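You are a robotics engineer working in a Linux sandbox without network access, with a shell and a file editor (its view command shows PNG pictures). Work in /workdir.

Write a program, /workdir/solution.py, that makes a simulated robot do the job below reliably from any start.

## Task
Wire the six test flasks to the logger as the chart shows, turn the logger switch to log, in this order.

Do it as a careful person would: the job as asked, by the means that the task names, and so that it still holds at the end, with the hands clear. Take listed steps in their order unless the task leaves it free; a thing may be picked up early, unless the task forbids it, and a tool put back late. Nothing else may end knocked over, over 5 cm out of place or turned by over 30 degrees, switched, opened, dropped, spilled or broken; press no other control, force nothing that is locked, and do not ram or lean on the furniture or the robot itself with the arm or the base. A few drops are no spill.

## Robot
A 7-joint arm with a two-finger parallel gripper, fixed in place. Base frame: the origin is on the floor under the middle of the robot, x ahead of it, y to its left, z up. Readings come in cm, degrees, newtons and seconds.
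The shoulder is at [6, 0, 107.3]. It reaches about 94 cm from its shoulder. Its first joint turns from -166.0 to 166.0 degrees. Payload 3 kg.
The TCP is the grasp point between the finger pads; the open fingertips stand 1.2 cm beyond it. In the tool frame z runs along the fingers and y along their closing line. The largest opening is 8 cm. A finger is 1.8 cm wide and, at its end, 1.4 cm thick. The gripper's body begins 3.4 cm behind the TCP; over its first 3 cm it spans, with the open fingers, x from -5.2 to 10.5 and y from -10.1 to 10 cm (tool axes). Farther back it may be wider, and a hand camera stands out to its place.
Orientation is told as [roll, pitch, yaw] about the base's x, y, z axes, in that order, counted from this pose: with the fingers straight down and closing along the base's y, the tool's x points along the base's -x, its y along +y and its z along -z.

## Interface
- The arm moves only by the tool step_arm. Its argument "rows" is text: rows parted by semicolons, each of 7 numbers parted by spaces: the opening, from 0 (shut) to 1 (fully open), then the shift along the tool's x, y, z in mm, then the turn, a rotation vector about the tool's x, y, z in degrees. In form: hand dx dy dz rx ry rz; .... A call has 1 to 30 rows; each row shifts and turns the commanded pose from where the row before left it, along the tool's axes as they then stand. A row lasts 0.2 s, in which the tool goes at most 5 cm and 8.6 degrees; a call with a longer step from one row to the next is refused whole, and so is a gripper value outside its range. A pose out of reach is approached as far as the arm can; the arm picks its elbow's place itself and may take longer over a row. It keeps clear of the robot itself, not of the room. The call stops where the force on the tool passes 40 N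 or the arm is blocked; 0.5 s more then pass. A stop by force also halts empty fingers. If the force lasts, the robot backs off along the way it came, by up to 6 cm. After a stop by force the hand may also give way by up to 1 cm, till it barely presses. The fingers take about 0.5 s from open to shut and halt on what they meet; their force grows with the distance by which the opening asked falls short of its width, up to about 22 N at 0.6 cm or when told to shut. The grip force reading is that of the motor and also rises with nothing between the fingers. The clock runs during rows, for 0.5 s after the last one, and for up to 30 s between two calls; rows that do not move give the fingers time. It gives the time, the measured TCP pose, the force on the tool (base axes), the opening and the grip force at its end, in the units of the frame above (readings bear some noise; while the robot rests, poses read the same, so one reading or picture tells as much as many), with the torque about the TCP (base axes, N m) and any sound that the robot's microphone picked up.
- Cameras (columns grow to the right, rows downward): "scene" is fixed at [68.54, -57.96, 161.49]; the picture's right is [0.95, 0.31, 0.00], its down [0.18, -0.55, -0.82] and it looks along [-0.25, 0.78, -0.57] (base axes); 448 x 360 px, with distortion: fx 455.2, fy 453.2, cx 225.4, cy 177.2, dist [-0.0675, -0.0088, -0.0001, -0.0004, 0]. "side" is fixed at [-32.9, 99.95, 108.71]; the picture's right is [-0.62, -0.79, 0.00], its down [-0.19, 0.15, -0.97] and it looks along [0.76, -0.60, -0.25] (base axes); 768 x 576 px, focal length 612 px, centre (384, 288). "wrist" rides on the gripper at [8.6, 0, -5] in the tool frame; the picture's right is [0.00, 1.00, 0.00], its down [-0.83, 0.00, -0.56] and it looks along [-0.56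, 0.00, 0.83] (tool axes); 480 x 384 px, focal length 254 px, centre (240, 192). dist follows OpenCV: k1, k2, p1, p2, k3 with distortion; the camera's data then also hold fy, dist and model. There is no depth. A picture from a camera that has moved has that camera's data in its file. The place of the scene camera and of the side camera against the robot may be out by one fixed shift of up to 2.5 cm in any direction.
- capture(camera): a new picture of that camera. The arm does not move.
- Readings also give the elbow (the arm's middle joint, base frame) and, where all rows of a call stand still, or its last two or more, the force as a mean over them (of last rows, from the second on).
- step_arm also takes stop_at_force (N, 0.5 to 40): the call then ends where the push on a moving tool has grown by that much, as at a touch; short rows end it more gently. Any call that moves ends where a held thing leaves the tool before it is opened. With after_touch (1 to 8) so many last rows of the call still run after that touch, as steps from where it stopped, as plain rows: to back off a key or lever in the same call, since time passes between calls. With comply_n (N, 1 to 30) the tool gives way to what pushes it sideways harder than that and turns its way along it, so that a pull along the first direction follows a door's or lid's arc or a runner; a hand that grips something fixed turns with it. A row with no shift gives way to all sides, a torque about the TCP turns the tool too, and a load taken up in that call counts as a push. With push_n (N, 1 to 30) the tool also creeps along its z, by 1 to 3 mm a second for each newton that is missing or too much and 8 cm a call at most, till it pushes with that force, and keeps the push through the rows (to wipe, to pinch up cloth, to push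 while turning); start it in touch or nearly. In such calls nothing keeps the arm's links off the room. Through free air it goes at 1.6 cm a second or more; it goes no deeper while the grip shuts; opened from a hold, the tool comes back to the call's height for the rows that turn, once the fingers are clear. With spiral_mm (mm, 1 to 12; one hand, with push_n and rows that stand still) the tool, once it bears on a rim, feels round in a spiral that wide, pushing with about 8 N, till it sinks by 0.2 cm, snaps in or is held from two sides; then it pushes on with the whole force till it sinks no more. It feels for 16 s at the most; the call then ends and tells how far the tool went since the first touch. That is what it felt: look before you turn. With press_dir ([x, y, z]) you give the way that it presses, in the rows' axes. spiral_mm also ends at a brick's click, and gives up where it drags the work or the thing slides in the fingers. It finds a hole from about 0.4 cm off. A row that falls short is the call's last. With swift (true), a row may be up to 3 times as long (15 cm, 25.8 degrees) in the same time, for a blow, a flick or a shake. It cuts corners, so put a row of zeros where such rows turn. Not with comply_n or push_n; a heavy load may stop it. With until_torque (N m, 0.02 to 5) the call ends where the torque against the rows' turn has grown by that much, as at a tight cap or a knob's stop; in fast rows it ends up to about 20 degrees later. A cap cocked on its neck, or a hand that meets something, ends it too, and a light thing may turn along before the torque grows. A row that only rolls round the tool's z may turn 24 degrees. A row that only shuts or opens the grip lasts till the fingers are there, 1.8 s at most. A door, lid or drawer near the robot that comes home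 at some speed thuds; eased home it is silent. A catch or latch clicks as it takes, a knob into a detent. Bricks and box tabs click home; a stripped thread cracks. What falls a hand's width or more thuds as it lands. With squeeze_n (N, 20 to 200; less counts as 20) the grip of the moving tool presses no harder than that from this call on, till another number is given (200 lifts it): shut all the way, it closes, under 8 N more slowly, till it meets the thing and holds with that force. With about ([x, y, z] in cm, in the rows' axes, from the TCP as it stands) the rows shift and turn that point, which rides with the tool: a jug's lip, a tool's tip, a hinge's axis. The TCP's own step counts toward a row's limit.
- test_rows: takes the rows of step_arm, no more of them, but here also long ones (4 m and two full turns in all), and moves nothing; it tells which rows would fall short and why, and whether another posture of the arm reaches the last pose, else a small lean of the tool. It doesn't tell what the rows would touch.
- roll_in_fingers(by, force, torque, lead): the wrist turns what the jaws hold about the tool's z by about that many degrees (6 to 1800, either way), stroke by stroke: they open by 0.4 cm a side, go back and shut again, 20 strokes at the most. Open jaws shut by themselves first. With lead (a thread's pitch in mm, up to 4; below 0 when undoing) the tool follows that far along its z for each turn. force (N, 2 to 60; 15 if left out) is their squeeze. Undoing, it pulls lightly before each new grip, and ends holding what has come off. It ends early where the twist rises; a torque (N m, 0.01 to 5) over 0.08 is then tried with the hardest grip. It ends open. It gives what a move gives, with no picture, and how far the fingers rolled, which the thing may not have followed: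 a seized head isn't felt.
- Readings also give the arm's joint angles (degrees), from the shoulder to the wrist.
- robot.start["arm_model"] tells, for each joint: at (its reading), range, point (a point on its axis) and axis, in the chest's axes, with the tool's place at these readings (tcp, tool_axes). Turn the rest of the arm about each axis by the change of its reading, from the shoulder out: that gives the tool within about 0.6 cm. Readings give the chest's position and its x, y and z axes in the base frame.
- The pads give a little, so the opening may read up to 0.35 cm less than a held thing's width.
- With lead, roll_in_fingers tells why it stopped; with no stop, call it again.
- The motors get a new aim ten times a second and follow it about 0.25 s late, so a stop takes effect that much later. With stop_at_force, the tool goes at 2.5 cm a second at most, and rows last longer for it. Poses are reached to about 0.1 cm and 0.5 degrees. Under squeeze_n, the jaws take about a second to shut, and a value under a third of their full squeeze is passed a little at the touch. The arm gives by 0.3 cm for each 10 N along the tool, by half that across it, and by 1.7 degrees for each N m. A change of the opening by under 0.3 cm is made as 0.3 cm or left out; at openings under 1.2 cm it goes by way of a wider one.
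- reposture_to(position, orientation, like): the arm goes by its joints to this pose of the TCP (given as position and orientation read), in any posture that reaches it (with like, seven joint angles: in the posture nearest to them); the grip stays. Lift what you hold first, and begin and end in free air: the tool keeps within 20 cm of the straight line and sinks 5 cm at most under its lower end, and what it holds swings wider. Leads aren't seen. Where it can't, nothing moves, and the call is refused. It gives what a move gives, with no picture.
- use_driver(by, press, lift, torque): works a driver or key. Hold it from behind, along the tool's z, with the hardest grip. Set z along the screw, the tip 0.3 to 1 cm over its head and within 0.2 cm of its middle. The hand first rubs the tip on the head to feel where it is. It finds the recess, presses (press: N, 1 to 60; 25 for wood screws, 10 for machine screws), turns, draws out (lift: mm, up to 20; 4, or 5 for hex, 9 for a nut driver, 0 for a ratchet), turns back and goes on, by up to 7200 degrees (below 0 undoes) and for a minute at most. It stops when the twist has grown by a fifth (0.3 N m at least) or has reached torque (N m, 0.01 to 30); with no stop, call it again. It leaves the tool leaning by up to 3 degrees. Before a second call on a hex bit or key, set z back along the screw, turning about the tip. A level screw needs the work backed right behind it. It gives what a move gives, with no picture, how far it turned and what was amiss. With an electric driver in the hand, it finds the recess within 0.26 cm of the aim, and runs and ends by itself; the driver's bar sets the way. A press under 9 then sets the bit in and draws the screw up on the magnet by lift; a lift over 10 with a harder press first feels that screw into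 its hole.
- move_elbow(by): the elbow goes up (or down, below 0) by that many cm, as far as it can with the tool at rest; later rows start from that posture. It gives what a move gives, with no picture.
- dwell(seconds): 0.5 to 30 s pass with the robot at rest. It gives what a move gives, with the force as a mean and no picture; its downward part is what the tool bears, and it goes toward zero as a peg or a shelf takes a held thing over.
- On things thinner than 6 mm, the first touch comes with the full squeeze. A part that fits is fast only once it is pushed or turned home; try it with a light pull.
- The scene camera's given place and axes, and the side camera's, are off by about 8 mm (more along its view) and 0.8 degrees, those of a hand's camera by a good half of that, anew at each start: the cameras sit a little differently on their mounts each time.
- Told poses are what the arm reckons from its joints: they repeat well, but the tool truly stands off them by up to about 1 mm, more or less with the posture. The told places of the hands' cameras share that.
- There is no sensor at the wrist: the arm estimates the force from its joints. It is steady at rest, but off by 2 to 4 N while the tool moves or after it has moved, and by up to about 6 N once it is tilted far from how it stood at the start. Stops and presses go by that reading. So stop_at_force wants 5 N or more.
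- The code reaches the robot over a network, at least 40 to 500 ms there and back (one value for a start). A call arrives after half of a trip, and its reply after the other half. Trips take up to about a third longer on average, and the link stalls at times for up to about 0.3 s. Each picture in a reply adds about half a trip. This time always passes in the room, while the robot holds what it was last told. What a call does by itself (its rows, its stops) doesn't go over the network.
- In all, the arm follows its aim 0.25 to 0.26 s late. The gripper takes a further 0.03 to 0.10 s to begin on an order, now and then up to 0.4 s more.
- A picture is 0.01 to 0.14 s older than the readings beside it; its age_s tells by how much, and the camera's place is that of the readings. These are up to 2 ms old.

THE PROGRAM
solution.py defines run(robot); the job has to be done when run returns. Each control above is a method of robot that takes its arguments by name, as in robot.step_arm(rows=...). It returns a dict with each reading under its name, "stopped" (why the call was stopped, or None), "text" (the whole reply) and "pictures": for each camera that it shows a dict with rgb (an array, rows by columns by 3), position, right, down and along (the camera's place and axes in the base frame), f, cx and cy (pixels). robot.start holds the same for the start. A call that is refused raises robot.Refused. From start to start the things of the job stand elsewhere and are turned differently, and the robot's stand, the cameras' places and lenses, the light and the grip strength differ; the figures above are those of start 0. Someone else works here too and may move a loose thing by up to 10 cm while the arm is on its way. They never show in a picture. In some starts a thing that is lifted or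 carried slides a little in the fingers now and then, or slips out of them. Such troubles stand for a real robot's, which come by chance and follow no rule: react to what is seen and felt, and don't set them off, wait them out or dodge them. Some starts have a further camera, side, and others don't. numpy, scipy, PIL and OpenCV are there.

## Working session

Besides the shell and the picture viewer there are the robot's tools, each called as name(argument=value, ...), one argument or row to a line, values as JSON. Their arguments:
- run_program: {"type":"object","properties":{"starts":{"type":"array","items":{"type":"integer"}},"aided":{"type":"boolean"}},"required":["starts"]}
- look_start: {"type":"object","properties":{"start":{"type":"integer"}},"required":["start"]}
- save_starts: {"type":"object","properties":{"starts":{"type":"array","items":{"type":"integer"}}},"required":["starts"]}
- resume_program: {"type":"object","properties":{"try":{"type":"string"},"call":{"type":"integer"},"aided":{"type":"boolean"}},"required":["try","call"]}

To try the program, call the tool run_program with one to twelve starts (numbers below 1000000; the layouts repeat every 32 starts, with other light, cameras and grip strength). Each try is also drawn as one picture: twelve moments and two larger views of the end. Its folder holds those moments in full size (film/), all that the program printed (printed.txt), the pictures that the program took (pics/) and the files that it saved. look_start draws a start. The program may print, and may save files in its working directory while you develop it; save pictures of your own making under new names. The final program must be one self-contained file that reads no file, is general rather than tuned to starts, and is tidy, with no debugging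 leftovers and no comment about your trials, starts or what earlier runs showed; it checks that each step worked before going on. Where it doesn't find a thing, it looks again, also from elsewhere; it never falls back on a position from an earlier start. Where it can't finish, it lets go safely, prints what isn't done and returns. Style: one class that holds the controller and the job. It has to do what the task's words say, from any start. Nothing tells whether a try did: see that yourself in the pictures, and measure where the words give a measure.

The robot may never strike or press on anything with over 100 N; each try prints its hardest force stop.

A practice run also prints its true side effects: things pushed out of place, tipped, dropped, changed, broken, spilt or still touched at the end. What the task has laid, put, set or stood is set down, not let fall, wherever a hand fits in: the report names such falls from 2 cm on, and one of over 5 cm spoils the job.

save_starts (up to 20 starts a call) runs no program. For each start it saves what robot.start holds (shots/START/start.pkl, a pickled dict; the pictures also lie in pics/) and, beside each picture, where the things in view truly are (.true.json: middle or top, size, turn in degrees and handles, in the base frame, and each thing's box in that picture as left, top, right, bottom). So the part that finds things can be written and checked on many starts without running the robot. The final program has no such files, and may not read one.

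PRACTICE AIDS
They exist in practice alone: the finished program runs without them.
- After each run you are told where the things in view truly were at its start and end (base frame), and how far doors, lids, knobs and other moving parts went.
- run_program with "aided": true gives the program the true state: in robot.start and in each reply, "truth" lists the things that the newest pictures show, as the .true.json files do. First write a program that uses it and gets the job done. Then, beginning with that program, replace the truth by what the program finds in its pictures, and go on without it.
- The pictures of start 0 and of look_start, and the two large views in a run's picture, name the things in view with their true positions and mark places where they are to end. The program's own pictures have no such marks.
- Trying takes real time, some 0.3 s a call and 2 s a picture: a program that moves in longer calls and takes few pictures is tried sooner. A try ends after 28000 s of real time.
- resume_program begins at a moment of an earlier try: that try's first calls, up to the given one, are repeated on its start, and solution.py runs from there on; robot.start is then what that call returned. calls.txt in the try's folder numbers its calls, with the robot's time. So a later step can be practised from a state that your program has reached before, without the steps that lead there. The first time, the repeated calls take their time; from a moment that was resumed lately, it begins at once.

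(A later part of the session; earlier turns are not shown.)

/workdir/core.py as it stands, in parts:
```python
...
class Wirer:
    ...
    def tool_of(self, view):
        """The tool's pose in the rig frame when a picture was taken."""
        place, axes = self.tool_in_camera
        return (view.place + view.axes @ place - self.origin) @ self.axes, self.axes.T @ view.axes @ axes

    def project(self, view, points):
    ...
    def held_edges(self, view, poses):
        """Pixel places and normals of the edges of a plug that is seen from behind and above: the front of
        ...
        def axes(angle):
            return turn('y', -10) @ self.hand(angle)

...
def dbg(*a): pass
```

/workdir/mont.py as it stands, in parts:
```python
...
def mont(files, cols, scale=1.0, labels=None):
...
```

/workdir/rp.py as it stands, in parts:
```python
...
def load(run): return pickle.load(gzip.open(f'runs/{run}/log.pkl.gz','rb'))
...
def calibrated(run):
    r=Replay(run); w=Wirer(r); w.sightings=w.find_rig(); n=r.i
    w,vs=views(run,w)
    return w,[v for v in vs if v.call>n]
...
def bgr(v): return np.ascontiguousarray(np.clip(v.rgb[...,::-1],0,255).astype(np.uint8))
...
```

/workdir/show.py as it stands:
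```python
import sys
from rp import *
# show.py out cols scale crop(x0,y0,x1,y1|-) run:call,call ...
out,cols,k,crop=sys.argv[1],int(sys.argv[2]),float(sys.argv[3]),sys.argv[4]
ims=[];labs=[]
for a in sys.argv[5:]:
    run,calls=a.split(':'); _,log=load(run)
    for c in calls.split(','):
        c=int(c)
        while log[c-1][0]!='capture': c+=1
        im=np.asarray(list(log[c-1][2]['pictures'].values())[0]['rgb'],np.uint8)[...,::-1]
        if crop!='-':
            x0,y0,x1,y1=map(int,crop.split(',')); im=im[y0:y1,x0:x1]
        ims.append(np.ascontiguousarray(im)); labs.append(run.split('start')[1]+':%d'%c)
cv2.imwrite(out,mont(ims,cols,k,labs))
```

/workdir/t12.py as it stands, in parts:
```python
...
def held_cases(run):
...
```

run_program(
  starts=[29,2,0,6,12,13,18,23,30,16],
)

```text
start 29: the program ran to its end; ended at 544 s after 320 calls; force stops 6, the hardest at 53 N; side effects: none; picture: runs/011_start29/film.png
truly, at the start (base frame, cm): red lead middle [9.0, 57.1, 73.2]; red plug middle [7.5, 81.4, 73.6], turned -50.0 degrees; red plug middle [32.6, 50.9, 73.6], turned -52.0 degrees; yellow lead middle [7.4, 55.3, 73.4]; yellow plug middle [5.8, 74.2, 73.6], turned -54.0 degrees; yellow plug middle [25.9, 50.4, 73.6], turned -49.0 degrees; green lead middle [15.3, 62.0, 73.3]; green plug middle [13.1, 76.0, 73.6], turned -45.0 degrees; green plug middle [29.3, 60.0, 73.6], turned -45.0 degrees; blue lead middle [42.7, 28.6, 73.3]; blue plug middle [54.8, 21.2, 73.6], turned -68.0 degrees; blue plug middle [46.4, 42.3, 73.6], turned -68.0 degrees; white lead middle [41.4, 23.8, 73.2]; white plug middle [60.2, 19.6, 73.6], turned -49.0 degrees; white plug middle [39.8, 43.0, 73.6], turned -49.0 degrees; orange lead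 middle [40.1, 36.9, 73.5]
truly, at the end (base frame, cm): red lead middle [14.6, 61.6, 77.1]; red plug middle [15.1, 81.6, 88.0], turned -46.0 degrees; red plug middle [36.9, 59.6, 77.0], turned -45.0 degrees; yellow lead middle [24.4, 62.4, 79.1]; yellow plug middle [21.1, 75.6, 88.0], turned -45.0 degrees; yellow plug middle [39.9, 56.8, 77.0], turned -45.0 degrees; green lead middle [23.3, 60.2, 80.2]; green plug middle [27.1, 69.6, 88.0], turned -46.0 degrees; green plug middle [34.1, 62.4, 77.0], turned -45.0 degrees; blue lead middle [46.6, 37.3, 79.5]; blue plug middle [55.2, 41.1, 88.0], turned -45.0 degrees; blue plug middle [48.4, 48.4, 77.0], turned -45.0 degrees; white lead middle [46.8, 36.3, 77.9]; white plug middle [61.4, 35.2, 88.0], turned -45.0 degrees; white plug middle [42.7, 54.0, 77.0], turned -45.0 degrees; orange lead middle [40.3, 44.7, 74.7]

start 2: the program ran to its end; ended at 356 s after 220 calls; force stops 0; side effects: none; picture: runs/011_start2/film.png
truly, at the start (base frame, cm): red lead middle [36.9, 32.8, 72.0]; red plug middle [52.1, 51.5, 73.6], turned -93.0 degrees; red plug middle [49.7, 12.0, 73.6], turned -94.0 degrees; yellow lead middle [40.2, 29.9, 73.2]; yellow plug middle [47.6, 47.7, 73.6], turned -76.0 degrees; yellow plug middle [54.9, 17.5, 73.6], turned -76.0 degrees; green lead middle [49.2, 34.5, 73.3]; green plug middle [56.9, 46.4, 73.6], turned -86.0 degrees; green plug middle [58.4, 23.7, 73.6], turned -86.0 degrees; blue lead middle [48.5, -12.4, 73.3]; blue plug middle [55.0, -25.0, 73.6], turned -100.0 degrees; blue plug middle [58.7, -2.6, 73.7], turned -100.0 degrees; white lead middle [39.1, -12.2, 73.2]; white plug middle [47.7, -29.4, 73.6], turned -100.0 degrees; white plug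 middle [52.9, 1.2, 73.6], turned -100.0 degrees; orange lead middle [57.1, -18.2, 73.2]
truly, at the end (base frame, cm): red lead middle [48.9, 32.3, 77.3]; red plug middle [63.4, 47.0, 88.0], turned -90.0 degrees; red plug middle [63.4, 16.0, 77.0], turned -90.0 degrees; yellow lead middle [52.7, 26.0, 78.2]; yellow plug middle [63.4, 38.5, 88.0], turned -90.0 degrees; yellow plug middle [63.4, 12.0, 77.0], turned -90.0 degrees; green lead middle [53.9, 25.8, 80.6]; green plug middle [63.4, 30.0, 88.0], turned -90.0 degrees; green plug middle [63.4, 20.0, 77.0], turned -90.0 degrees; blue lead middle [53.9, -5.9, 80.5]; blue plug middle [63.4, -10.0, 88.0], turned -90.0 degrees; blue plug middle [63.4, 0.0, 77.0], turned -90.0 degrees; white lead middle [52.7, -6.0, 78.3]; white plug middle [63.4, -18.5, 88.0], turned -90.0 degrees; white plug middle [63.4, 8.0, 77.0], turned -90.0 degrees; orange lead middle [56.1, -16.5, 78.6]

start 0: the program ran to its end; ended at 458 s after 283 calls; force stops 10, the hardest at 55 N; side effects: none; picture: runs/011_start0/film.png
truly, at the start (base frame, cm): red lead middle [13.0, 52.9, 71.7]; red plug middle [10.5, 76.7, 73.6], turned -48.0 degrees; red plug middle [36.7, 47.1, 73.6], turned -48.0 degrees; yellow lead middle [20.4, 59.5, 73.2]; yellow plug middle [16.4, 78.3, 73.6], turned -42.0 degrees; yellow plug middle [39.2, 57.2, 73.6], turned -40.0 degrees; green lead middle [21.9, 57.3, 73.5]; green plug middle [14.0, 69.5, 73.7], turned -19.0 degrees; green plug middle [35.6, 60.7, 73.6], turned -21.0 degrees; blue lead middle [54.4, 26.9, 73.3]; blue plug middle [68.5, 28.4, 73.6], turned -31.0 degrees; blue plug middle [49.0, 40.0, 73.6], turned -31.0 degrees; white lead middle [51.8, 27.6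, 73.2]; white plug middle [70.8, 24.3, 73.6], turned -46.0 degrees; white plug middle [49.2, 46.7, 73.6], turned -46.0 degrees; orange lead middle [48.2, 27.6, 73.2]
truly, at the end (base frame, cm): red lead middle [22.3, 61.1, 77.3]; red plug middle [22.2, 81.6, 88.0], turned -45.0 degrees; red plug middle [44.1, 59.7, 77.0], turned -45.0 degrees; yellow lead middle [29.4, 59.1, 78.4]; yellow plug middle [28.2, 75.6, 88.0], turned -45.0 degrees; yellow plug middle [46.9, 56.9, 77.0], turned -45.0 degrees; green lead middle [25.8, 57.2, 73.3]; green plug middle [14.9, 69.0, 73.6], turned 4.0 degrees; green plug middle [37.5, 61.7, 73.6], turned -1.0 degrees; blue lead middle [52.9, 37.5, 80.4]; blue plug middle [62.5, 41.3, 88.0], turned -45.0 degrees; blue plug middle [55.4, 48.4, 77.0], turned -45.0 degrees; white lead middle [54.1, 36.6, 78.4]; white plug middle [68.5, 35.3, 88.0], turned -45.0 degrees; white plug middle [49.7, 54.0, 77.0], turned -45.0 degrees; orange lead middle [53.3, 30.1, 77.3]

start 6: the program ran to its end; ended at 426 s after 230 calls; force stops 0; side effects: none; picture: runs/011_start6/film.png
truly, at the start (base frame, cm): red lead middle [-0.2, 55.9, 73.2]; red plug middle [-2.4, 80.1, 73.6], turned -49.0 degrees; red plug middle [23.5, 50.3, 73.6], turned -49.0 degrees; yellow lead middle [2.5, 57.3, 73.2]; yellow plug middle [1.2, 76.5, 73.6], turned -50.0 degrees; yellow plug middle [21.2, 52.7, 73.6], turned -50.0 degrees; green lead middle [11.5, 59.1, 73.3]; green plug middle [4.4, 71.3, 73.6], turned -23.0 degrees; green plug middle [25.3, 62.4, 73.6], turned -23.0 degrees; blue lead middle [27.3, 28.7, 73.5]; blue plug middle [41.3, 28.6, 73.6], turned -36.0 degrees; blue plug middle [23.1, 42.6, 73.6], turned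 -34.0 degrees; white lead middle [34.5, 23.8, 73.3]; white plug middle [51.4, 18.9, 73.6], turned -44.0 degrees; white plug middle [33.8, 44.2, 73.6], turned -48.0 degrees; orange lead middle [36.4, 23.3, 73.3]
truly, at the end (base frame, cm): red lead middle [6.1, 60.5, 76.9]; red plug middle [8.1, 81.6, 88.0], turned -45.0 degrees; red plug middle [26.2, 57.2, 76.9], turned -37.0 degrees; yellow lead middle [14.8, 61.4, 78.3]; yellow plug middle [14.1, 75.6, 88.0], turned -45.0 degrees; yellow plug middle [32.8, 56.9, 77.0], turned -46.0 degrees; green lead middle [16.4, 59.9, 80.5]; green plug middle [20.1, 69.6, 88.0], turned -45.0 degrees; green plug middle [27.2, 62.5, 77.0], turned -44.0 degrees; blue lead middle [40.2, 36.7, 80.8]; blue plug middle [41.3, 48.4, 77.0], turned -45.0 degrees; blue plug middle [48.4, 41.3, 88.0], turned -45.0 degrees; white lead middle [38.3, 36.5, 77.8]; white plug middle [54.4, 35.3, 88.0], turned -45.0 degrees; white plug middle [35.6, 54.0, 77.0], turned -45.0 degrees; orange lead middle [41.3, 30.8, 78.8]

start 12: the program ran to its end; ended at 310 s after 215 calls; force stops 0; side effects: none; picture: runs/011_start12/film.png
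truly, at the start (base frame, cm): red lead middle [33.4, 26.9, 73.0]; red plug middle [45.7, 47.8, 73.6], turned -85.0 degrees; red plug middle [49.3, 8.5, 73.6], turned -85.0 degrees; yellow lead middle [35.1, 31.6, 73.2]; yellow plug middle [50.0, 43.9, 73.6], turned -104.0 degrees; yellow plug middle [42.3, 13.7, 73.6], turned -104.0 degrees; green lead middle [39.7, 24.3, 73.3]; green plug middle [43.8, 37.8, 73.6], turned -70.0 degrees; green plug middle [51.5, 16.5, 73.6], turned -70.0 degrees; blue lead middle [41.2, -15.2, 73.3]; blue plug middle [46.8, -28.2, 73.6], turned -104.0 degrees; blue plug middle [52.2, -6.2, 73.6], turned -104.0 degrees; white lead middle [38.3, -17.6, 73.2]; white plug middle [49.0, -33.7, 73.6], turned -92.0 degrees; white plug middle [50.3, -2.6, 73.6], turned -92.0 degrees; orange lead middle [36.2, -18.3, 73.2]
truly, at the end (base frame, cm): red lead middle [44.3, 25.7, 77.2]; red plug middle [58.4, 42.0, 88.0], turned -90.0 degrees; red plug middle [58.4, 11.0, 77.0], turned -90.0 degrees; yellow lead middle [47.8, 20.6, 79.1]; yellow plug middle [58.4, 33.5, 88.0], turned -90.0 degrees; yellow plug middle [58.4, 7.0, 77.0], turned -90.0 degrees; green lead middle [49.2, 21.1, 79.9]; green plug middle [58.4, 25.0, 88.0], turned -90.0 degrees; green plug middle [58.4, 15.0, 77.0], turned -90.0 degrees; blue lead middle [48.9, -10.9, 80.5]; blue plug middle [58.4, -15.0, 88.0], turned -90.0 degrees; blue plug middle [58.4, -5.0, 77.0], turned -90.0 degrees; white lead middle [50.2, -12.4, 79.1]; white plug middle [58.4, -23.5, 88.0], turned -90.0 degrees; white plug middle [58.2, 3.0, 77.0], turned -90.0 degrees; orange lead middle [43.8, -17.6, 77.3]

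start 13: the program ran to its end; ended at 389 s after 257 calls; force stops 17, the hardest at 54 N; side effects: none; picture: runs/011_start13/film.png
truly, at the start (base frame, cm): red lead middle [-0.9, 53.5, 73.2]; red plug middle [-3.1, 77.7, 73.6], turned -49.0 degrees; red plug middle [22.8, 47.8, 73.6], turned -49.0 degrees; yellow lead middle [-2.6, 44.8, 72.4]; yellow plug middle [1.3, 63.8, 73.7], turned -62.0 degrees; yellow plug middle [14.0, 35.4, 73.6], turned -66.0 degrees; green lead middle [2.8, 58.1, 73.3]; green plug middle [0.1, 72.1, 73.6], turned -43.0 degrees; green plug middle [16.8, 56.7, 73.6], turned -43.0 degrees; blue lead middle [32.7, 23.7, 73.3]; blue plug middle [46.7, 21.3, 73.6], turned -46.0 degrees; blue plug middle [31.0, 37.8, 73.6], turned -46.0 degrees; white lead middle [30.6, 19.9, 73.3]; white plug middle [50.2, 18.4, 73.6], turned -42.0 degrees; white plug middle [26.4, 37.9, 73.7], turned -45.0 degrees; orange lead middle [29.2, 23.3, 73.3]
truly, at the end (base frame, cm): red lead middle [4.5, 57.9, 77.3]; red plug middle [4.5, 78.1, 88.0], turned -45.0 degrees; red plug middle [26.4, 56.1, 77.0], turned -45.0 degrees; yellow lead middle [11.8, 50.7, 74.0]; yellow plug middle [15.1, 59.0, 73.7], turned -100.0 degrees; yellow plug middle [29.3, 53.3, 77.0], turned -45.0 degrees; green lead middle [13.8, 60.5, 77.8]; green plug middle [16.3, 65.8, 88.0], turned -46.0 degrees; green plug middle [23.6, 59.0, 77.0], turned -45.0 degrees; blue lead middle [35.2, 34.0, 80.4]; blue plug middle [44.8, 37.8, 88.0], turned -45.0 degrees; blue plug middle [37.8, 44.8, 77.0], turned -45.0 degrees; white lead middle [34.7, 32.1, 78.1]; white plug middle [50.8, 31.8, 88.0], turned -45.0 degrees; white plug middle [32.0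, 50.4, 77.0], turned 136.0 degrees; orange lead middle [34.8, 29.2, 77.4]

start 18: the program ran to its end; ended at 393 s after 251 calls; force stops 6, the hardest at 40 N; side effects: none; picture: runs/011_start18/film.png
truly, at the start (base frame, cm): red lead middle [20.4, 46.0, 72.0]; red plug middle [10.9, 70.9, 73.6], turned -21.0 degrees; red plug middle [42.3, 46.4, 73.6], turned -30.0 degrees; yellow lead middle [23.0, 46.0, 73.2]; yellow plug middle [23.1, 65.3, 73.6], turned -54.0 degrees; yellow plug middle [41.2, 40.0, 73.6], turned -53.0 degrees; green lead middle [33.7, 52.1, 73.3]; green plug middle [29.1, 64.9, 73.6], turned -32.0 degrees; green plug middle [48.5, 53.1, 73.6], turned -34.0 degrees; blue lead middle [55.3, 26.1, 73.3]; blue plug middle [68.8, 21.9, 73.6], turned -54.0 degrees; blue plug middle [55.4, 40.2, 73.6], turned -54.0 degrees; white lead middle [52.1, 21.8, 73.2]; white plug middle [70.9, 17.5, 73.6], turned -49.0 degrees; white plug middle [50.6, 41.0, 73.6], turned -49.0 degrees; orange lead middle [52.4, 20.2, 73.2]
truly, at the end (base frame, cm): red lead middle [26.5, 57.0, 77.3]; red plug middle [25.7, 78.1, 88.0], turned -45.0 degrees; red plug middle [47.7, 56.1, 77.0], turned -45.0 degrees; yellow lead middle [33.0, 55.7, 78.3]; yellow plug middle [31.7, 72.0, 88.0], turned -45.0 degrees; yellow plug middle [50.5, 53.3, 77.0], turned -45.0 degrees; green lead middle [33.3, 57.3, 80.4]; green plug middle [37.7, 66.1, 88.0], turned -45.0 degrees; green plug middle [44.8, 59.0, 77.0], turned -45.0 degrees; blue lead middle [57.0, 33.9, 80.0]; blue plug middle [66.0, 37.7, 88.0], turned -45.0 degrees; blue plug middle [59.0, 44.8, 77.0], turned -45.0 degrees; white lead middle [56.9, 34.0, 80.4]; white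 plug middle [72.1, 31.7, 88.0], turned -45.0 degrees; white plug middle [53.2, 50.4, 77.0], turned -45.0 degrees; orange lead middle [57.5, 25.8, 77.3]

start 23: the program ran to its end; ended at 388 s after 247 calls; force stops 3, the hardest at 62 N; side effects: none; picture: runs/011_start23/film.png
truly, at the start (base frame, cm): red lead middle [19.9, 52.2, 73.2]; red plug middle [16.9, 76.4, 73.6], turned -47.0 degrees; red plug middle [43.8, 47.5, 73.6], turned -47.0 degrees; yellow lead middle [19.7, 51.9, 73.2]; yellow plug middle [17.9, 71.0, 73.6], turned -49.0 degrees; yellow plug middle [38.5, 47.6, 73.6], turned -49.0 degrees; green lead middle [28.6, 54.2, 73.3]; green plug middle [24.2, 67.6, 73.6], turned -35.0 degrees; green plug middle [42.7, 54.6, 73.6], turned -35.0 degrees; blue lead middle [54.3, 19.8, 73.3]; blue plug middle [68.5, 19.3, 73.6], turned -39.0 degrees; blue plug middle [50.8, 33.6, 73.6], turned -39.0 degrees; white lead middle [52.1, 21.1, 73.2]; white plug middle [70.8, 16.4, 73.6], turned -50.0 degrees; white plug middle [51.0, 40.4, 73.6], turned -51.0 degrees; orange lead middle [51.2, 17.7, 73.2]
truly, at the end (base frame, cm): red lead middle [32.3, 57.0, 78.0]; red plug middle [25.7, 78.1, 88.0], turned -45.0 degrees; red plug middle [47.6, 56.1, 77.0], turned -46.0 degrees; yellow lead middle [33.1, 56.0, 78.1]; yellow plug middle [31.7, 72.0, 88.0], turned -45.0 degrees; yellow plug middle [50.5, 53.3, 77.0], turned -45.0 degrees; green lead middle [34.0, 56.4, 80.6]; green plug middle [37.7, 66.0, 88.0], turned -45.0 degrees; green plug middle [44.8, 59.0, 77.0], turned -45.0 degrees; blue lead middle [57.1, 33.9, 79.9]; blue plug middle [66.0, 37.7, 88.0], turned -45.0 degrees; blue plug middle [59.0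, 44.8, 77.0], turned -45.0 degrees; white lead middle [58.4, 35.0, 80.1]; white plug middle [72.1, 31.7, 88.0], turned -45.0 degrees; white plug middle [53.3, 50.5, 77.0], turned -45.0 degrees; orange lead middle [58.0, 26.2, 76.8]

start 30: the program ran to its end; ended at 658 s after 324 calls; force stops 4, the hardest at 46 N; side effects: none; picture: runs/011_start30/film.png
truly, at the start (base frame, cm): red lead middle [31.5, 38.5, 71.7]; red plug middle [45.3, 58.5, 73.6], turned -90.0 degrees; red plug middle [45.4, 19.0, 73.6], turned -90.0 degrees; yellow lead middle [37.0, 38.6, 73.2]; yellow plug middle [49.4, 53.3, 73.6], turned -94.0 degrees; yellow plug middle [47.3, 22.3, 73.6], turned -94.0 degrees; green lead middle [42.2, 31.6, 73.3]; green plug middle [43.0, 45.7, 73.6], turned -57.0 degrees; green plug middle [55.5, 26.8, 73.6], turned -57.0 degrees; blue lead middle [38.4, -8.9, 73.4]; blue plug middle [48.6, -18.8, 73.6], turned -82.0 degrees; blue plug middle [45.2, 3.3, 73.7], turned -83.0 degrees; white lead middle [42.3, 3.1, 73.2]; white plug middle [49.7, -14.7, 73.6], turned -103.0 degrees; white plug middle [57.0, 15.5, 73.6], turned -104.0 degrees; orange lead middle [32.7, -5.7, 72.4]
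truly, at the end (base frame, cm): red lead middle [48.4, 33.7, 78.4]; red plug middle [58.4, 52.0, 88.0], turned -90.0 degrees; red plug middle [58.3, 21.0, 77.0], turned -90.0 degrees; yellow lead middle [47.9, 31.2, 78.1]; yellow plug middle [58.3, 43.5, 88.0], turned -90.0 degrees; yellow plug middle [58.4, 17.0, 77.0], turned -90.0 degrees; green lead middle [48.9, 30.8, 80.5]; green plug middle [58.4, 35.0, 88.0], turned -90.0 degrees; green plug middle [58.4, 25.0, 77.0], turned -90.0 degrees; blue lead middle [49.8, -1.8, 79.3]; blue plug middle [58.4, -5.0, 88.0], turned -90.0 degrees; blue plug middle [58.4, 5.0, 77.0], turned -90.0 degrees; white lead middle [47.7, -0.9, 78.3]; white plug middle [58.4, -13.5, 88.0], turned -90.0 degrees; white plug middle [58.4, 13.0, 77.0], turned -90.0 degrees; orange lead middle [43.9, -6.7, 77.3]

start 16: the program ran to its end; ended at 378 s after 241 calls; force stops 7, the hardest at 73 N; side effects: none; picture: runs/011_start16/film.png
truly, at the start (base frame, cm): red lead middle [30.3, 17.9, 73.2]; red plug middle [23.7, 41.4, 73.6], turned -39.0 degrees; red plug middle [54.6, 16.8, 73.6], turned -39.0 degrees; yellow lead middle [30.8, 34.8, 73.3]; yellow plug middle [33.4, 54.7, 73.6], turned -64.0 degrees; yellow plug middle [47.0, 26.7, 73.6], turned -64.0 degrees; green lead middle [39.5, 22.9, 73.3]; green plug middle [34.8, 36.2, 73.6], turned -34.0 degrees; green plug middle [53.6, 23.6, 73.6], turned -34.0 degrees; blue lead middle [69.2, -12.6, 73.4]; blue plug middle [82.2, -8.5, 73.6], turned -18.0 degrees; blue plug middle [62.7, -0.4, 73.6], turned -25.0 degrees; white lead middle [64.3, -9.0, 73.3]; white plug middle [83.0, -13.9, 73.6], turned -50.0 degrees; white plug middle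 [63.2, 10.1, 73.6], turned -52.0 degrees; orange lead middle [64.0, -7.8, 73.3]
truly, at the end (base frame, cm): red lead middle [36.9, 25.3, 77.3]; red plug middle [36.3, 46.2, 88.0], turned -45.0 degrees; red plug middle [58.3, 24.3, 77.0], turned -45.0 degrees; yellow lead middle [47.5, 23.4, 80.3]; yellow plug middle [45.8, 34.5, 75.7], turned -97.0 degrees; yellow plug middle [61.1, 21.5, 77.0], turned -45.0 degrees; green lead middle [44.5, 24.5, 80.2]; green plug middle [48.2, 34.1, 87.9], turned -45.0 degrees; green plug middle [55.4, 27.1, 77.0], turned -45.0 degrees; blue lead middle [67.0, 2.2, 80.4]; blue plug middle [76.6, 5.9, 88.0], turned -45.0 degrees; blue plug middle [69.6, 13.0, 77.0], turned -45.0 degrees; white lead middle [66.3, 1.0, 78.4]; white plug middle [82.6, -0.1, 88.0], turned -45.0 degrees; white plug middle [63.9, 18.7, 77.0], turned -45.0 degrees; orange lead middle [67.3, -4.8, 77.2]
```

```bash
cd /workdir && python3 summ.py 011 16 | sed 's/stopped in row//; s/the force on the tool passed its limit/F/'
```

```text
011_start0 ["RESULT ['channel 1', 'flask C'] tries 21"] 
     orange channel 5 try 1 cost 2.3
     orange channel 5 try 1: SPIRAL [-0.35 -0.31 0.4 ] [-15.2, 3.8, -5.0] None
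     orange channel 5 try 1: SPIRAL [-0.42 -0.15 0.36] [-0.2, -1.2, -0.3] None
     orange channel 5 try 1: SPIRAL [-0.5 -0.13 0.28] [-3.0, -4.4, 1.9] None
     green channel 1 try 1 cost 3.0
     green channel 1 try 1: [stop #125]  1: F at 40
     green channel 1 try 1: BAD GRIP 2.4
     green channel 1 try 2 cost 3.0
     green channel 1 try 2: [stop #132]  1: F at 55
     green channel 1 try 2: BAD GRIP 2.42
     green channel 1 try 3 cost 3.0
     green channel 1 try 3: [stop #139]  1: F at 40
     green channel 1 try 3: BAD GRIP 2.4
     green channel 1 try 4 cost 3.0
     green channel 1 try 4: [stop #146]  1: F at 40
     green channel 1 try 4: BAD GRIP 2.4
011_start2 ['RESULT [] tries 12'] 
     white channel 4 try 1: SPIRAL [-1.46 -0.06 0.01] [-5.6, 0.5, 0.1] None
     orange flask F try 1 cost 1.36
011_start6 ["RESULT ['channel 2'] tries 16"] 
     red channel 2 try 1 cost 1.32
     red channel 2 try 1: [stop #101]  4: the held thing left the tool; the commanded 
     red channel 2 try 1: LOST 0.0
     red channel 2 try 2: hover 108 None None
     red channel 2 try 3 cost 0.74
     red channel 2 try 3: hover 112 None None
     red channel 2 try 4: hover 116 None None
     red channel 2 try 5: hover 120 None None
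     inspect 215 [0.0, 1.0, 1.0, 1.0, 1.0, 1.0]
011_start12 ['RESULT [] tries 12'] 
     orange channel 5 try 1 cost 2.16
     inspect 200 [1.0, 0.72, 1.0, 1.0, 0.95, 1.0]
011_start13 ["RESULT ['channel 5', 'flask B'] tries 20"] 
     white channel 4 try 1: SPIRAL [-1.53 -0.06 -0.02] [-8.0, -6.4, 1.2] None
     yellow channel 3 try 1: SPIRAL [0.04 0.01 0.19] [-2.1, -0.3, -1.6] snap
     orange channel 5 try 1 cost 3.02
     orange channel 5 try 1: [stop #102]  1: F at 40
     orange channel 5 try 1: BAD GRIP 2.42
     orange channel 5 try 2 cost 3.01
     orange channel 5 try 2: [stop #109]  1: F at 40
     orange channel 5 try 2: BAD GRIP 2.4
     orange channel 5 try 3 cost 3.02
     orange channel 5 try 3: [stop #116]  1: F at 40
     orange channel 5 try 3: BAD GRIP 2.38
     orange channel 5 try 4 cost 3.02
     orange channel 5 try 4: [stop #123]  1: F at 46
     orange channel 5 try 4: BAD GRIP 2.38
     orange channel 5 try 5 cost 3.0
     orange channel 5 try 5: [stop #130]  1: F at 40
011_start16 ["RESULT ['flask B'] tries 16"] 
     yellow flask B try 1 cost 6.15
     yellow flask B try 1: [stop #140]  25: F at 4
     yellow flask B try 1: hover 141 None None
     yellow flask B try 1: [stop #142]  5: F at 60
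     yellow flask B try 2 cost 3.58
     yellow flask B try 2: hover 145 None None
     yellow flask B try 3 cost 3.63
     yellow flask B try 3: [stop #156]  9: F at 73
     yellow flask B try 3: hover 157 None None
     yellow flask B try 3: [stop #158]  2: F at 61
     yellow flask B try 3: BAD GRIP 2.24
     yellow flask B try 4 cost 6.69
     yellow flask B try 4: [stop #163]  24: F at 5
     yellow flask B try 4: hover 164 None None
     yellow flask B try 4: [stop #165]  2: F at 47
     yellow flask B try 5: hover 168 None None
011_start18 ['RESULT [] tries 14'] 
     green channel 1 try 1: SPIRAL [ 0.09 0.02 -0.01] [2.3, -5.7, 0.9] None
     green channel 1 try 1: [stop #48]  4: F at 40 
     green channel 1 try 1: [stop #49]  5: F at 40 
     green channel 1 try 1: [stop #50]  5: F at 40 
     green channel 1 try 1: SPIRAL [-0.82 -0.09 0.27] [2.7, 0.1, 2.8] None
     green channel 1 try 1: [stop #54]  4: F at 40 
     green channel 1 try 1: [stop #55]  1: F at 40 
     green channel 1 try 1: SPIRAL [-1.83 -0.19 0.44] [1.8, -2.3, 0.2] None
     green channel 1 try 1: [stop #56]  1: F at 40 
     red channel 2 try 1: hover 64 None None
     red channel 2 try 1: BAD GRIP 1.7
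     orange channel 5 try 1 cost 0.72
     inspect 236 [1.0, 0.75, 1.0, 1.0, 1.0, 1.0]
011_start23 ["RESULT ['channel 5'] tries 16"] 
     orange channel 5 try 1 cost 1.38
     orange channel 5 try 1: SPIRAL [1.59 0.1 0. ] [-0.2, -2.5, 0.4] None
     orange channel 5 try 1: SPIRAL [1.12 0.26 2.28] [-9.0, -5.7, -1.0] None
     orange channel 5 try 1: [stop #100]  5: F at 40
     orange channel 5 try 1: SPIRAL [ 0.64 -0.09 1.4 ] [0.4, 0.6, 2.8] None
     yellow channel 3 try 1 cost 2.61
     yellow channel 3 try 1: hover 109 None None
     orange channel 5 try 2 cost 3.16
     orange channel 5 try 2: hover 124 None None
     orange channel 5 try 3 cost 3.2
     orange channel 5 try 3: [stop #127]  11: F at 4
     orange channel 5 try 3: hover 128 None None
     orange channel 5 try 4 cost 3.18
     orange channel 5 try 4: hover 132 None None
     orange channel 5 try 4: [stop #133]  1: F at 62
     orange channel 5 try 4: BAD GRIP 2.36
011_start29 ["RESULT ['channel 5', 'flask F'] tries 21"] 
     chart 17 None
     chart 19 None
     chart 21 None
     chart 30 None
     chart 32 None
     chart 34 None
     white channel 4 try 1: SPIRAL [-0.8 0.02 0.03] [-5.0, -4.4, 1.9] None
     white channel 4 try 1: SPIRAL [-0.3 0.06 0.02] [-4.6, -2.1, 2.4] None
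     white channel 4 try 1: SPIRAL [ 0.7 -0.36 -0.43] [-3.1, -5.6, 2.7] None
     white channel 4 try 2: SPIRAL [-1.46 -0. 0.15] [-3.6, -3.5, 1.3] None
     orange channel 5 try 1 cost 3.04
     orange channel 5 try 1: [stop #142]  3: F at 47
     orange channel 5 try 1: BAD GRIP 2.31
     orange channel 5 try 2 cost 3.04
     orange channel 5 try 2: BAD GRIP 2.33
     orange channel 5 try 3 cost 3.04
011_start30 ['RESULT [] tries 15'] 
     orange channel 5 try 1: SPIRAL [-1.34 -0.05 0.11] [-10.6, 2.3, -1.0] None
     white channel 4 try 1: hover 56 None None
     white channel 4 try 1: SPIRAL [-0.99 -0.07 -0.14] [-10.1, 1.3, -0.6] None
     white channel 4 try 1: SPIRAL [-0.41 -0.05 -0.41] [-3.1, 1.1, -1.4] None
     white channel 4 try 1: SPIRAL [-0.6 -0.07 0.39] [-2.5, 0.8, -1.1] None
     white channel 4 try 2: SPIRAL [-1.51 -0. 0.09] [-6.8, 1.8, -0.2] None
     white channel 4 try 2: SPIRAL [-0.55 -0. 0.16] [-3.7, 0.2, -1.9] None
     white channel 4 try 2: SPIRAL [-1.49 0.06 0.16] [-8.1, 0.8, -2.4] None
     white channel 4 try 3: SPIRAL [-1.42 -0.06 -0.01] [-11.1, 0.1, -1.1] None
     green channel 1 try 1 cost 2.28
     green channel 1 try 1: SPIRAL [ 0.48 -0.17 -0.4 ] [-8.2, 8.7, -13.0] None
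     green channel 1 try 1: [stop #160]  5: F at 40
     green channel 1 try 1: SPIRAL [0.14 0.09 1.49] [-11.0, 2.7, -1.0] None
     green channel 1 try 1: [stop #162]  4: F at 40
     green channel 1 try 1: [stop #164]  3: F at 46
     green channel 1 try 1: SPIRAL [0.03 0.21 2.11] [-11.5, 2.8, -3.9] None
```

```bash
cd /workdir; for s in 2 13 29 30; do awk '/^-- /{c=$2} /held/ && c=="white"{print}' runs/011_start$s/dbg.txt | sed 's/  */ /g' | cut -c1-80 | head -4; echo; done; grep -A12 'green channel 1 try 1' runs/011_start18/dbg.txt | sed 's/  */ /g' | cut -c1-130; cat > t13.py <<'EOF'
from t12 import *
import glob,pickle
C=[]
for d in sorted(glob.glob('runs/011_start*'))+['runs/010_start7','runs/010_start9']:
    run=d.split('/')[1]
    for w,v,col,b in held_cases(run): C.append((run,w,v,col,b))
for c in C: c[1].robot=None; c[1].reading=None; c[1].sightings=None
pickle.dump(C,open('H.pkl','wb')); print(len(C))
EOF
python3 t13.py
```

```text
 held 87 [-5.300e-01 1.000e-02 -2.900e-01 -1.768e+01] tip [-0.67 0.01 -1.2 ] 1.1
 held 92 [ 0.25 0. 0.43 18.2 ] tip [0.1 0. 1.37] 0.93 1.24 [ 47. 43. -45. 136. -
 held 182 [-0.24 -0.02 0.06 0.33] tip [-0.24 -0.02 0.08] 0.93 1.24 [-70. 22. 48.

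 held 57 [ -0.41 -0.05 -0.28 -15.02] tip [-0.51 -0.05 -1.06] 1.0 1.2 [ 29. 33. 2
 held 62 [ 0.15 -0.07 0.39 14.9 ] tip [ 0.05 -0.07 1.16] 0.87 1.2 [ 37. 31. 21. 
 held 219 [-0.16 -0.1 0.07 0.9 ] tip [-0.16 -0.1 0.12] 0.95 1.2 [ 49. 8. -14. 14

 held 68 [ 0.03 0.08 -0.72 -23.23] tip [-0.22 0.08 -1.9 ] 1.22 1.21 [ 30. 38. 24
 held 73 [ 0.01 0.1 -0.14 -7.65] tip [-0.02 0.1 -0.54] 0.99 1.23 [ 19. 42. 34. 1
 held 78 [ 0.03 0.1 -0.06 -0.03] tip [ 0.03 0.1 -0.06] 0.92 1.23 [ -6. 61. 58. 1
 held 111 [ -0.54 0.1 -0.25 -12.8 ] tip [-0.61 0.1 -0.91] 1.24 1.23 [ -2. 62. 60

 held 62 [ 0.16 0.03 0.54 18.35] tip [0. 0.03 1.49] 0.76 1.21 [ 58. 40. -50. 141
 held 67 [ -0.15 0.03 -0.69 -25.28] tip [-0.44 0.03 -1.97] 1.15 1.21 [ -9. 27. 1
 [stop #70] stopped in row 5: it sank and bears again, or is held from two sides
 held 72 [-0.15 0.03 0.3 13.98] tip [-0.24 0.03 1.02] 0.8 1.21 [ 63. 44. -49. 14

-- green channel 1 try 1 {'tilt': 24.0, 'along': -1.2, 'aside': 0.0, 'opening': 2.4, 'cost': 0.2}
 hover 36 [ 0.13 0.03 -4.66] 0.59
 down [ 0. -0.02 0.01] [1.3, -0.2, -0.1]
 held 42 [ 1.07 0.05 0.66 -10.88] tip [1.01 0.05 0.09] 0.82 1.22 [ 72. 42. -12. 116. 14. -1. 6.]
 pre [0.03 0.08 0.01]
 [stop #44] stopped in row 13: the force on the tool changed by as much as was ask
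 push [-0.42 -0.02 -0.02] [0.2, -0.8, 0.0] None
 SPIRAL [ 0.09 0.02 -0.01] [2.3, -5.7, 0.9] None
 held 47 [ 0.15 0.03 0.3 -14.28] tip [ 0.06 0.03 -0.44] 0.86 1.22 [ 73. 45. -11. 121. 14. -19. 6.]
 [stop #48] stopped in row 4: the force on the tool passed its limit at 40 N (the 
 pre [-0.54 -0.07 0.25]
 [stop #49] stopped in row 5: the force on the tool passed its limit at 40 N (the 
 push [-1.93 -0.07 0.45] [2.4, -1.9, 2.8] None
167
```

```bash
cd /workdir && python3 t12.py 011_start2:87 011_start30:62 011_start29:68 011_start18:42 && python3 - <<'EOF'
import cv2
im=cv2.imread('/workdir/v/a.png'); cv2.imwrite('/workdir/v/a.png',cv2.resize(im,None,fx=.7,fy=.7,interpolation=cv2.INTER_AREA))
EOF
python3 show.py v/b.png 4 0.8 - 011_start18:34,36,42,47 011_start6:94,96,106,108 011_start16:138,141,143,145
```

```text
(no output)
```

View /workdir/v/a.png

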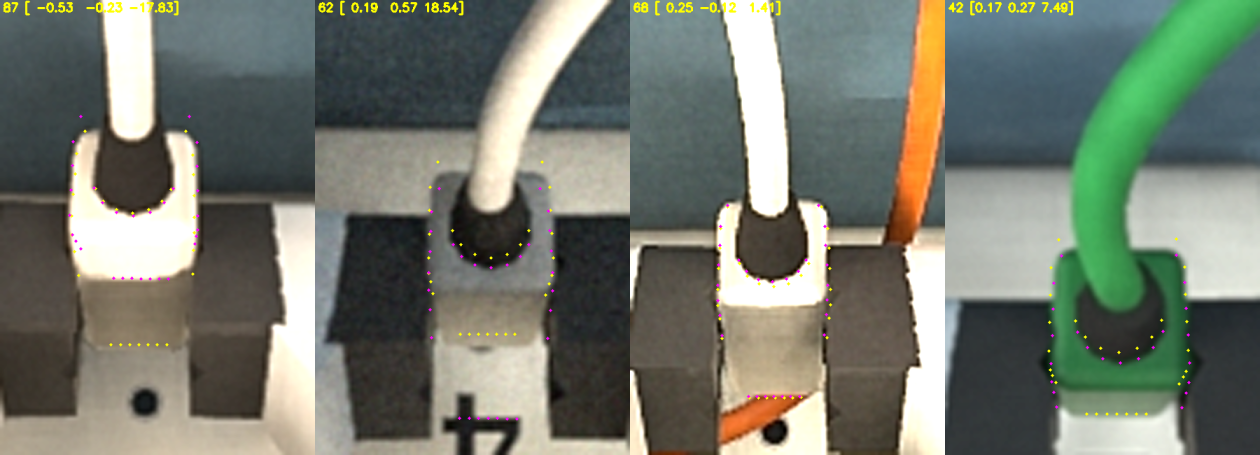

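View /workdir/v/b.png

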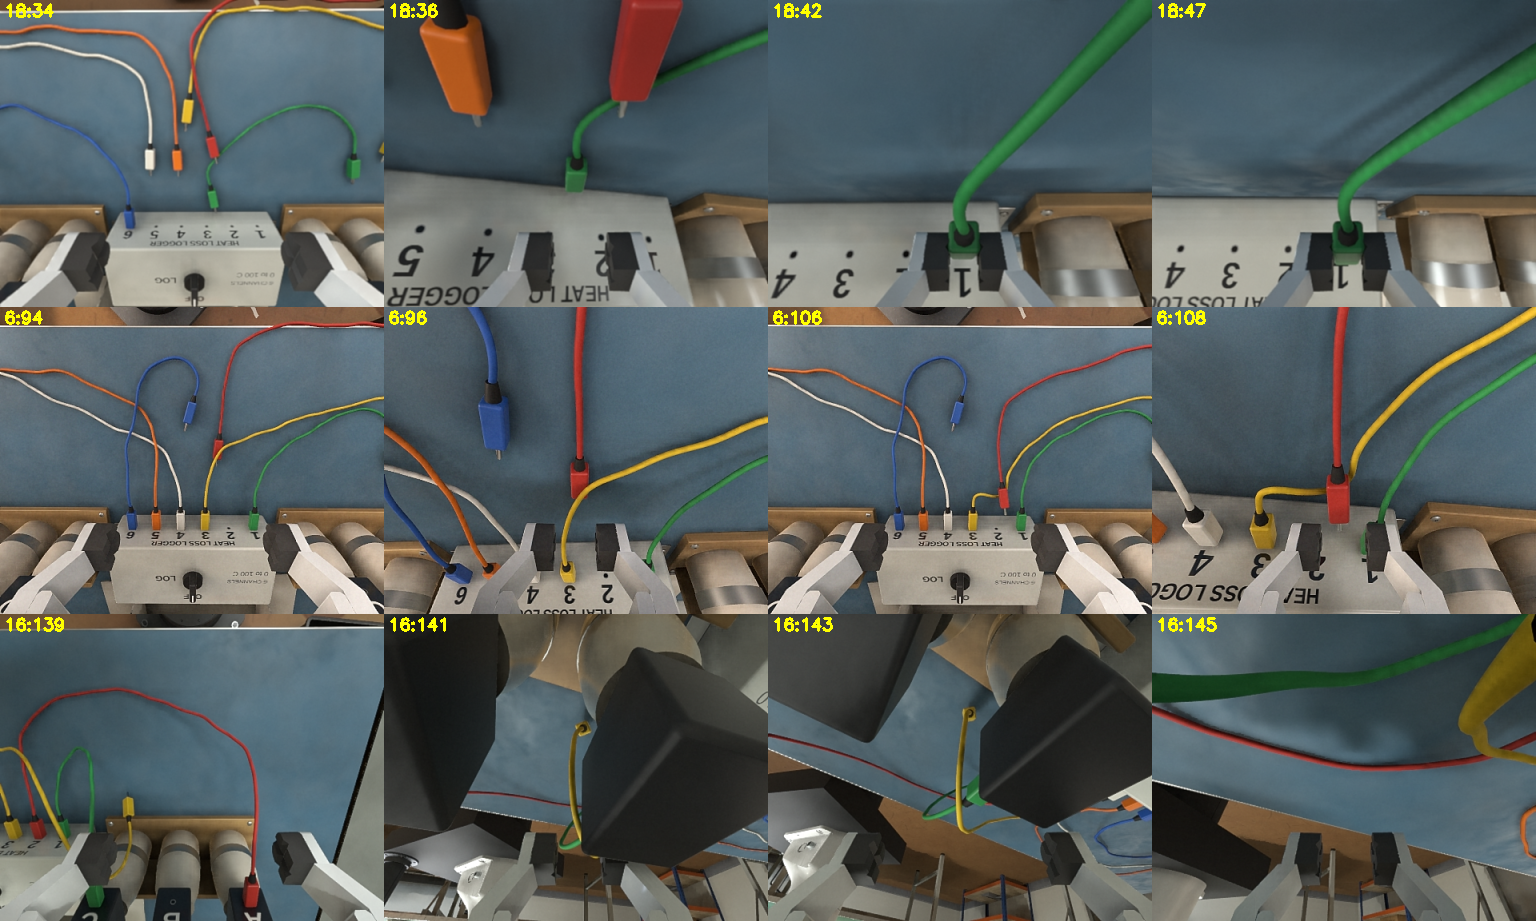

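```bash
cd /workdir
cat > t13.py <<'EOF'
from t12 import *
import glob,pickle
S=[]
for d in sorted(glob.glob('runs/011_start*')):
    run=d.split('/')[1]
    w,vs=calibrated(run); _,log=load(run); V={v.call:v for v in vs}
    w.robot=w.reading=w.sightings=None
    col={}; c=None
    for l in open(f'{d}/dbg.txt'):
        if l.startswith('--'): c=l.split()[1]
        if l.startswith('  held'): col[int(l.split()[1])]=c
    for i,(n,k,r) in enumerate(log):
        if n=='step_arm' and r.get('heard')=='snap' and i+2 in V:
            v=V[i+2]; place,axes=w.tool_of(v); A=np.r_[w.CHANNELS,w.FLASKS]; s=A[np.linalg.norm(A-place,axis=1).argmin()]
            S.append((run,w,v,col[max(k for k in col if k<i+2)],np.r_[s-[1.5,0,0],0,0,np.degrees(np.arctan2(axes[2,1],axes[1,1]))]))
pickle.dump(S,open('S.pkl','wb')); print(len(S))
ims=[]
for run,w,v,col,b in S[::9]:
    k=4; x0,y0=200,205
    im=cv2.resize(bgr(v)[y0:y0+120,x0:x0+80],None,fx=k,fy=k,interpolation=cv2.INTER_CUBIC)
    P=[u for u in w.held_edges(v,b[None])[0][0]]
    a=np.linspace(-1.2,1.2,7)
    P+=list(w.project(v,b[:3]+np.c_[-2.6+0*a,.22*np.sin(a),.22*np.cos(a)]))
    for u in P: cv2.circle(im,tuple(np.rint((u-[x0,y0]+.5)*k).astype(int)),2,(255,0,255),-1)
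    ims.append(im)
cv2.imwrite('v/a.png',mont(ims[:10],5,.9,['']*10))
EOF
python3 t13.py
```

```text
107
```

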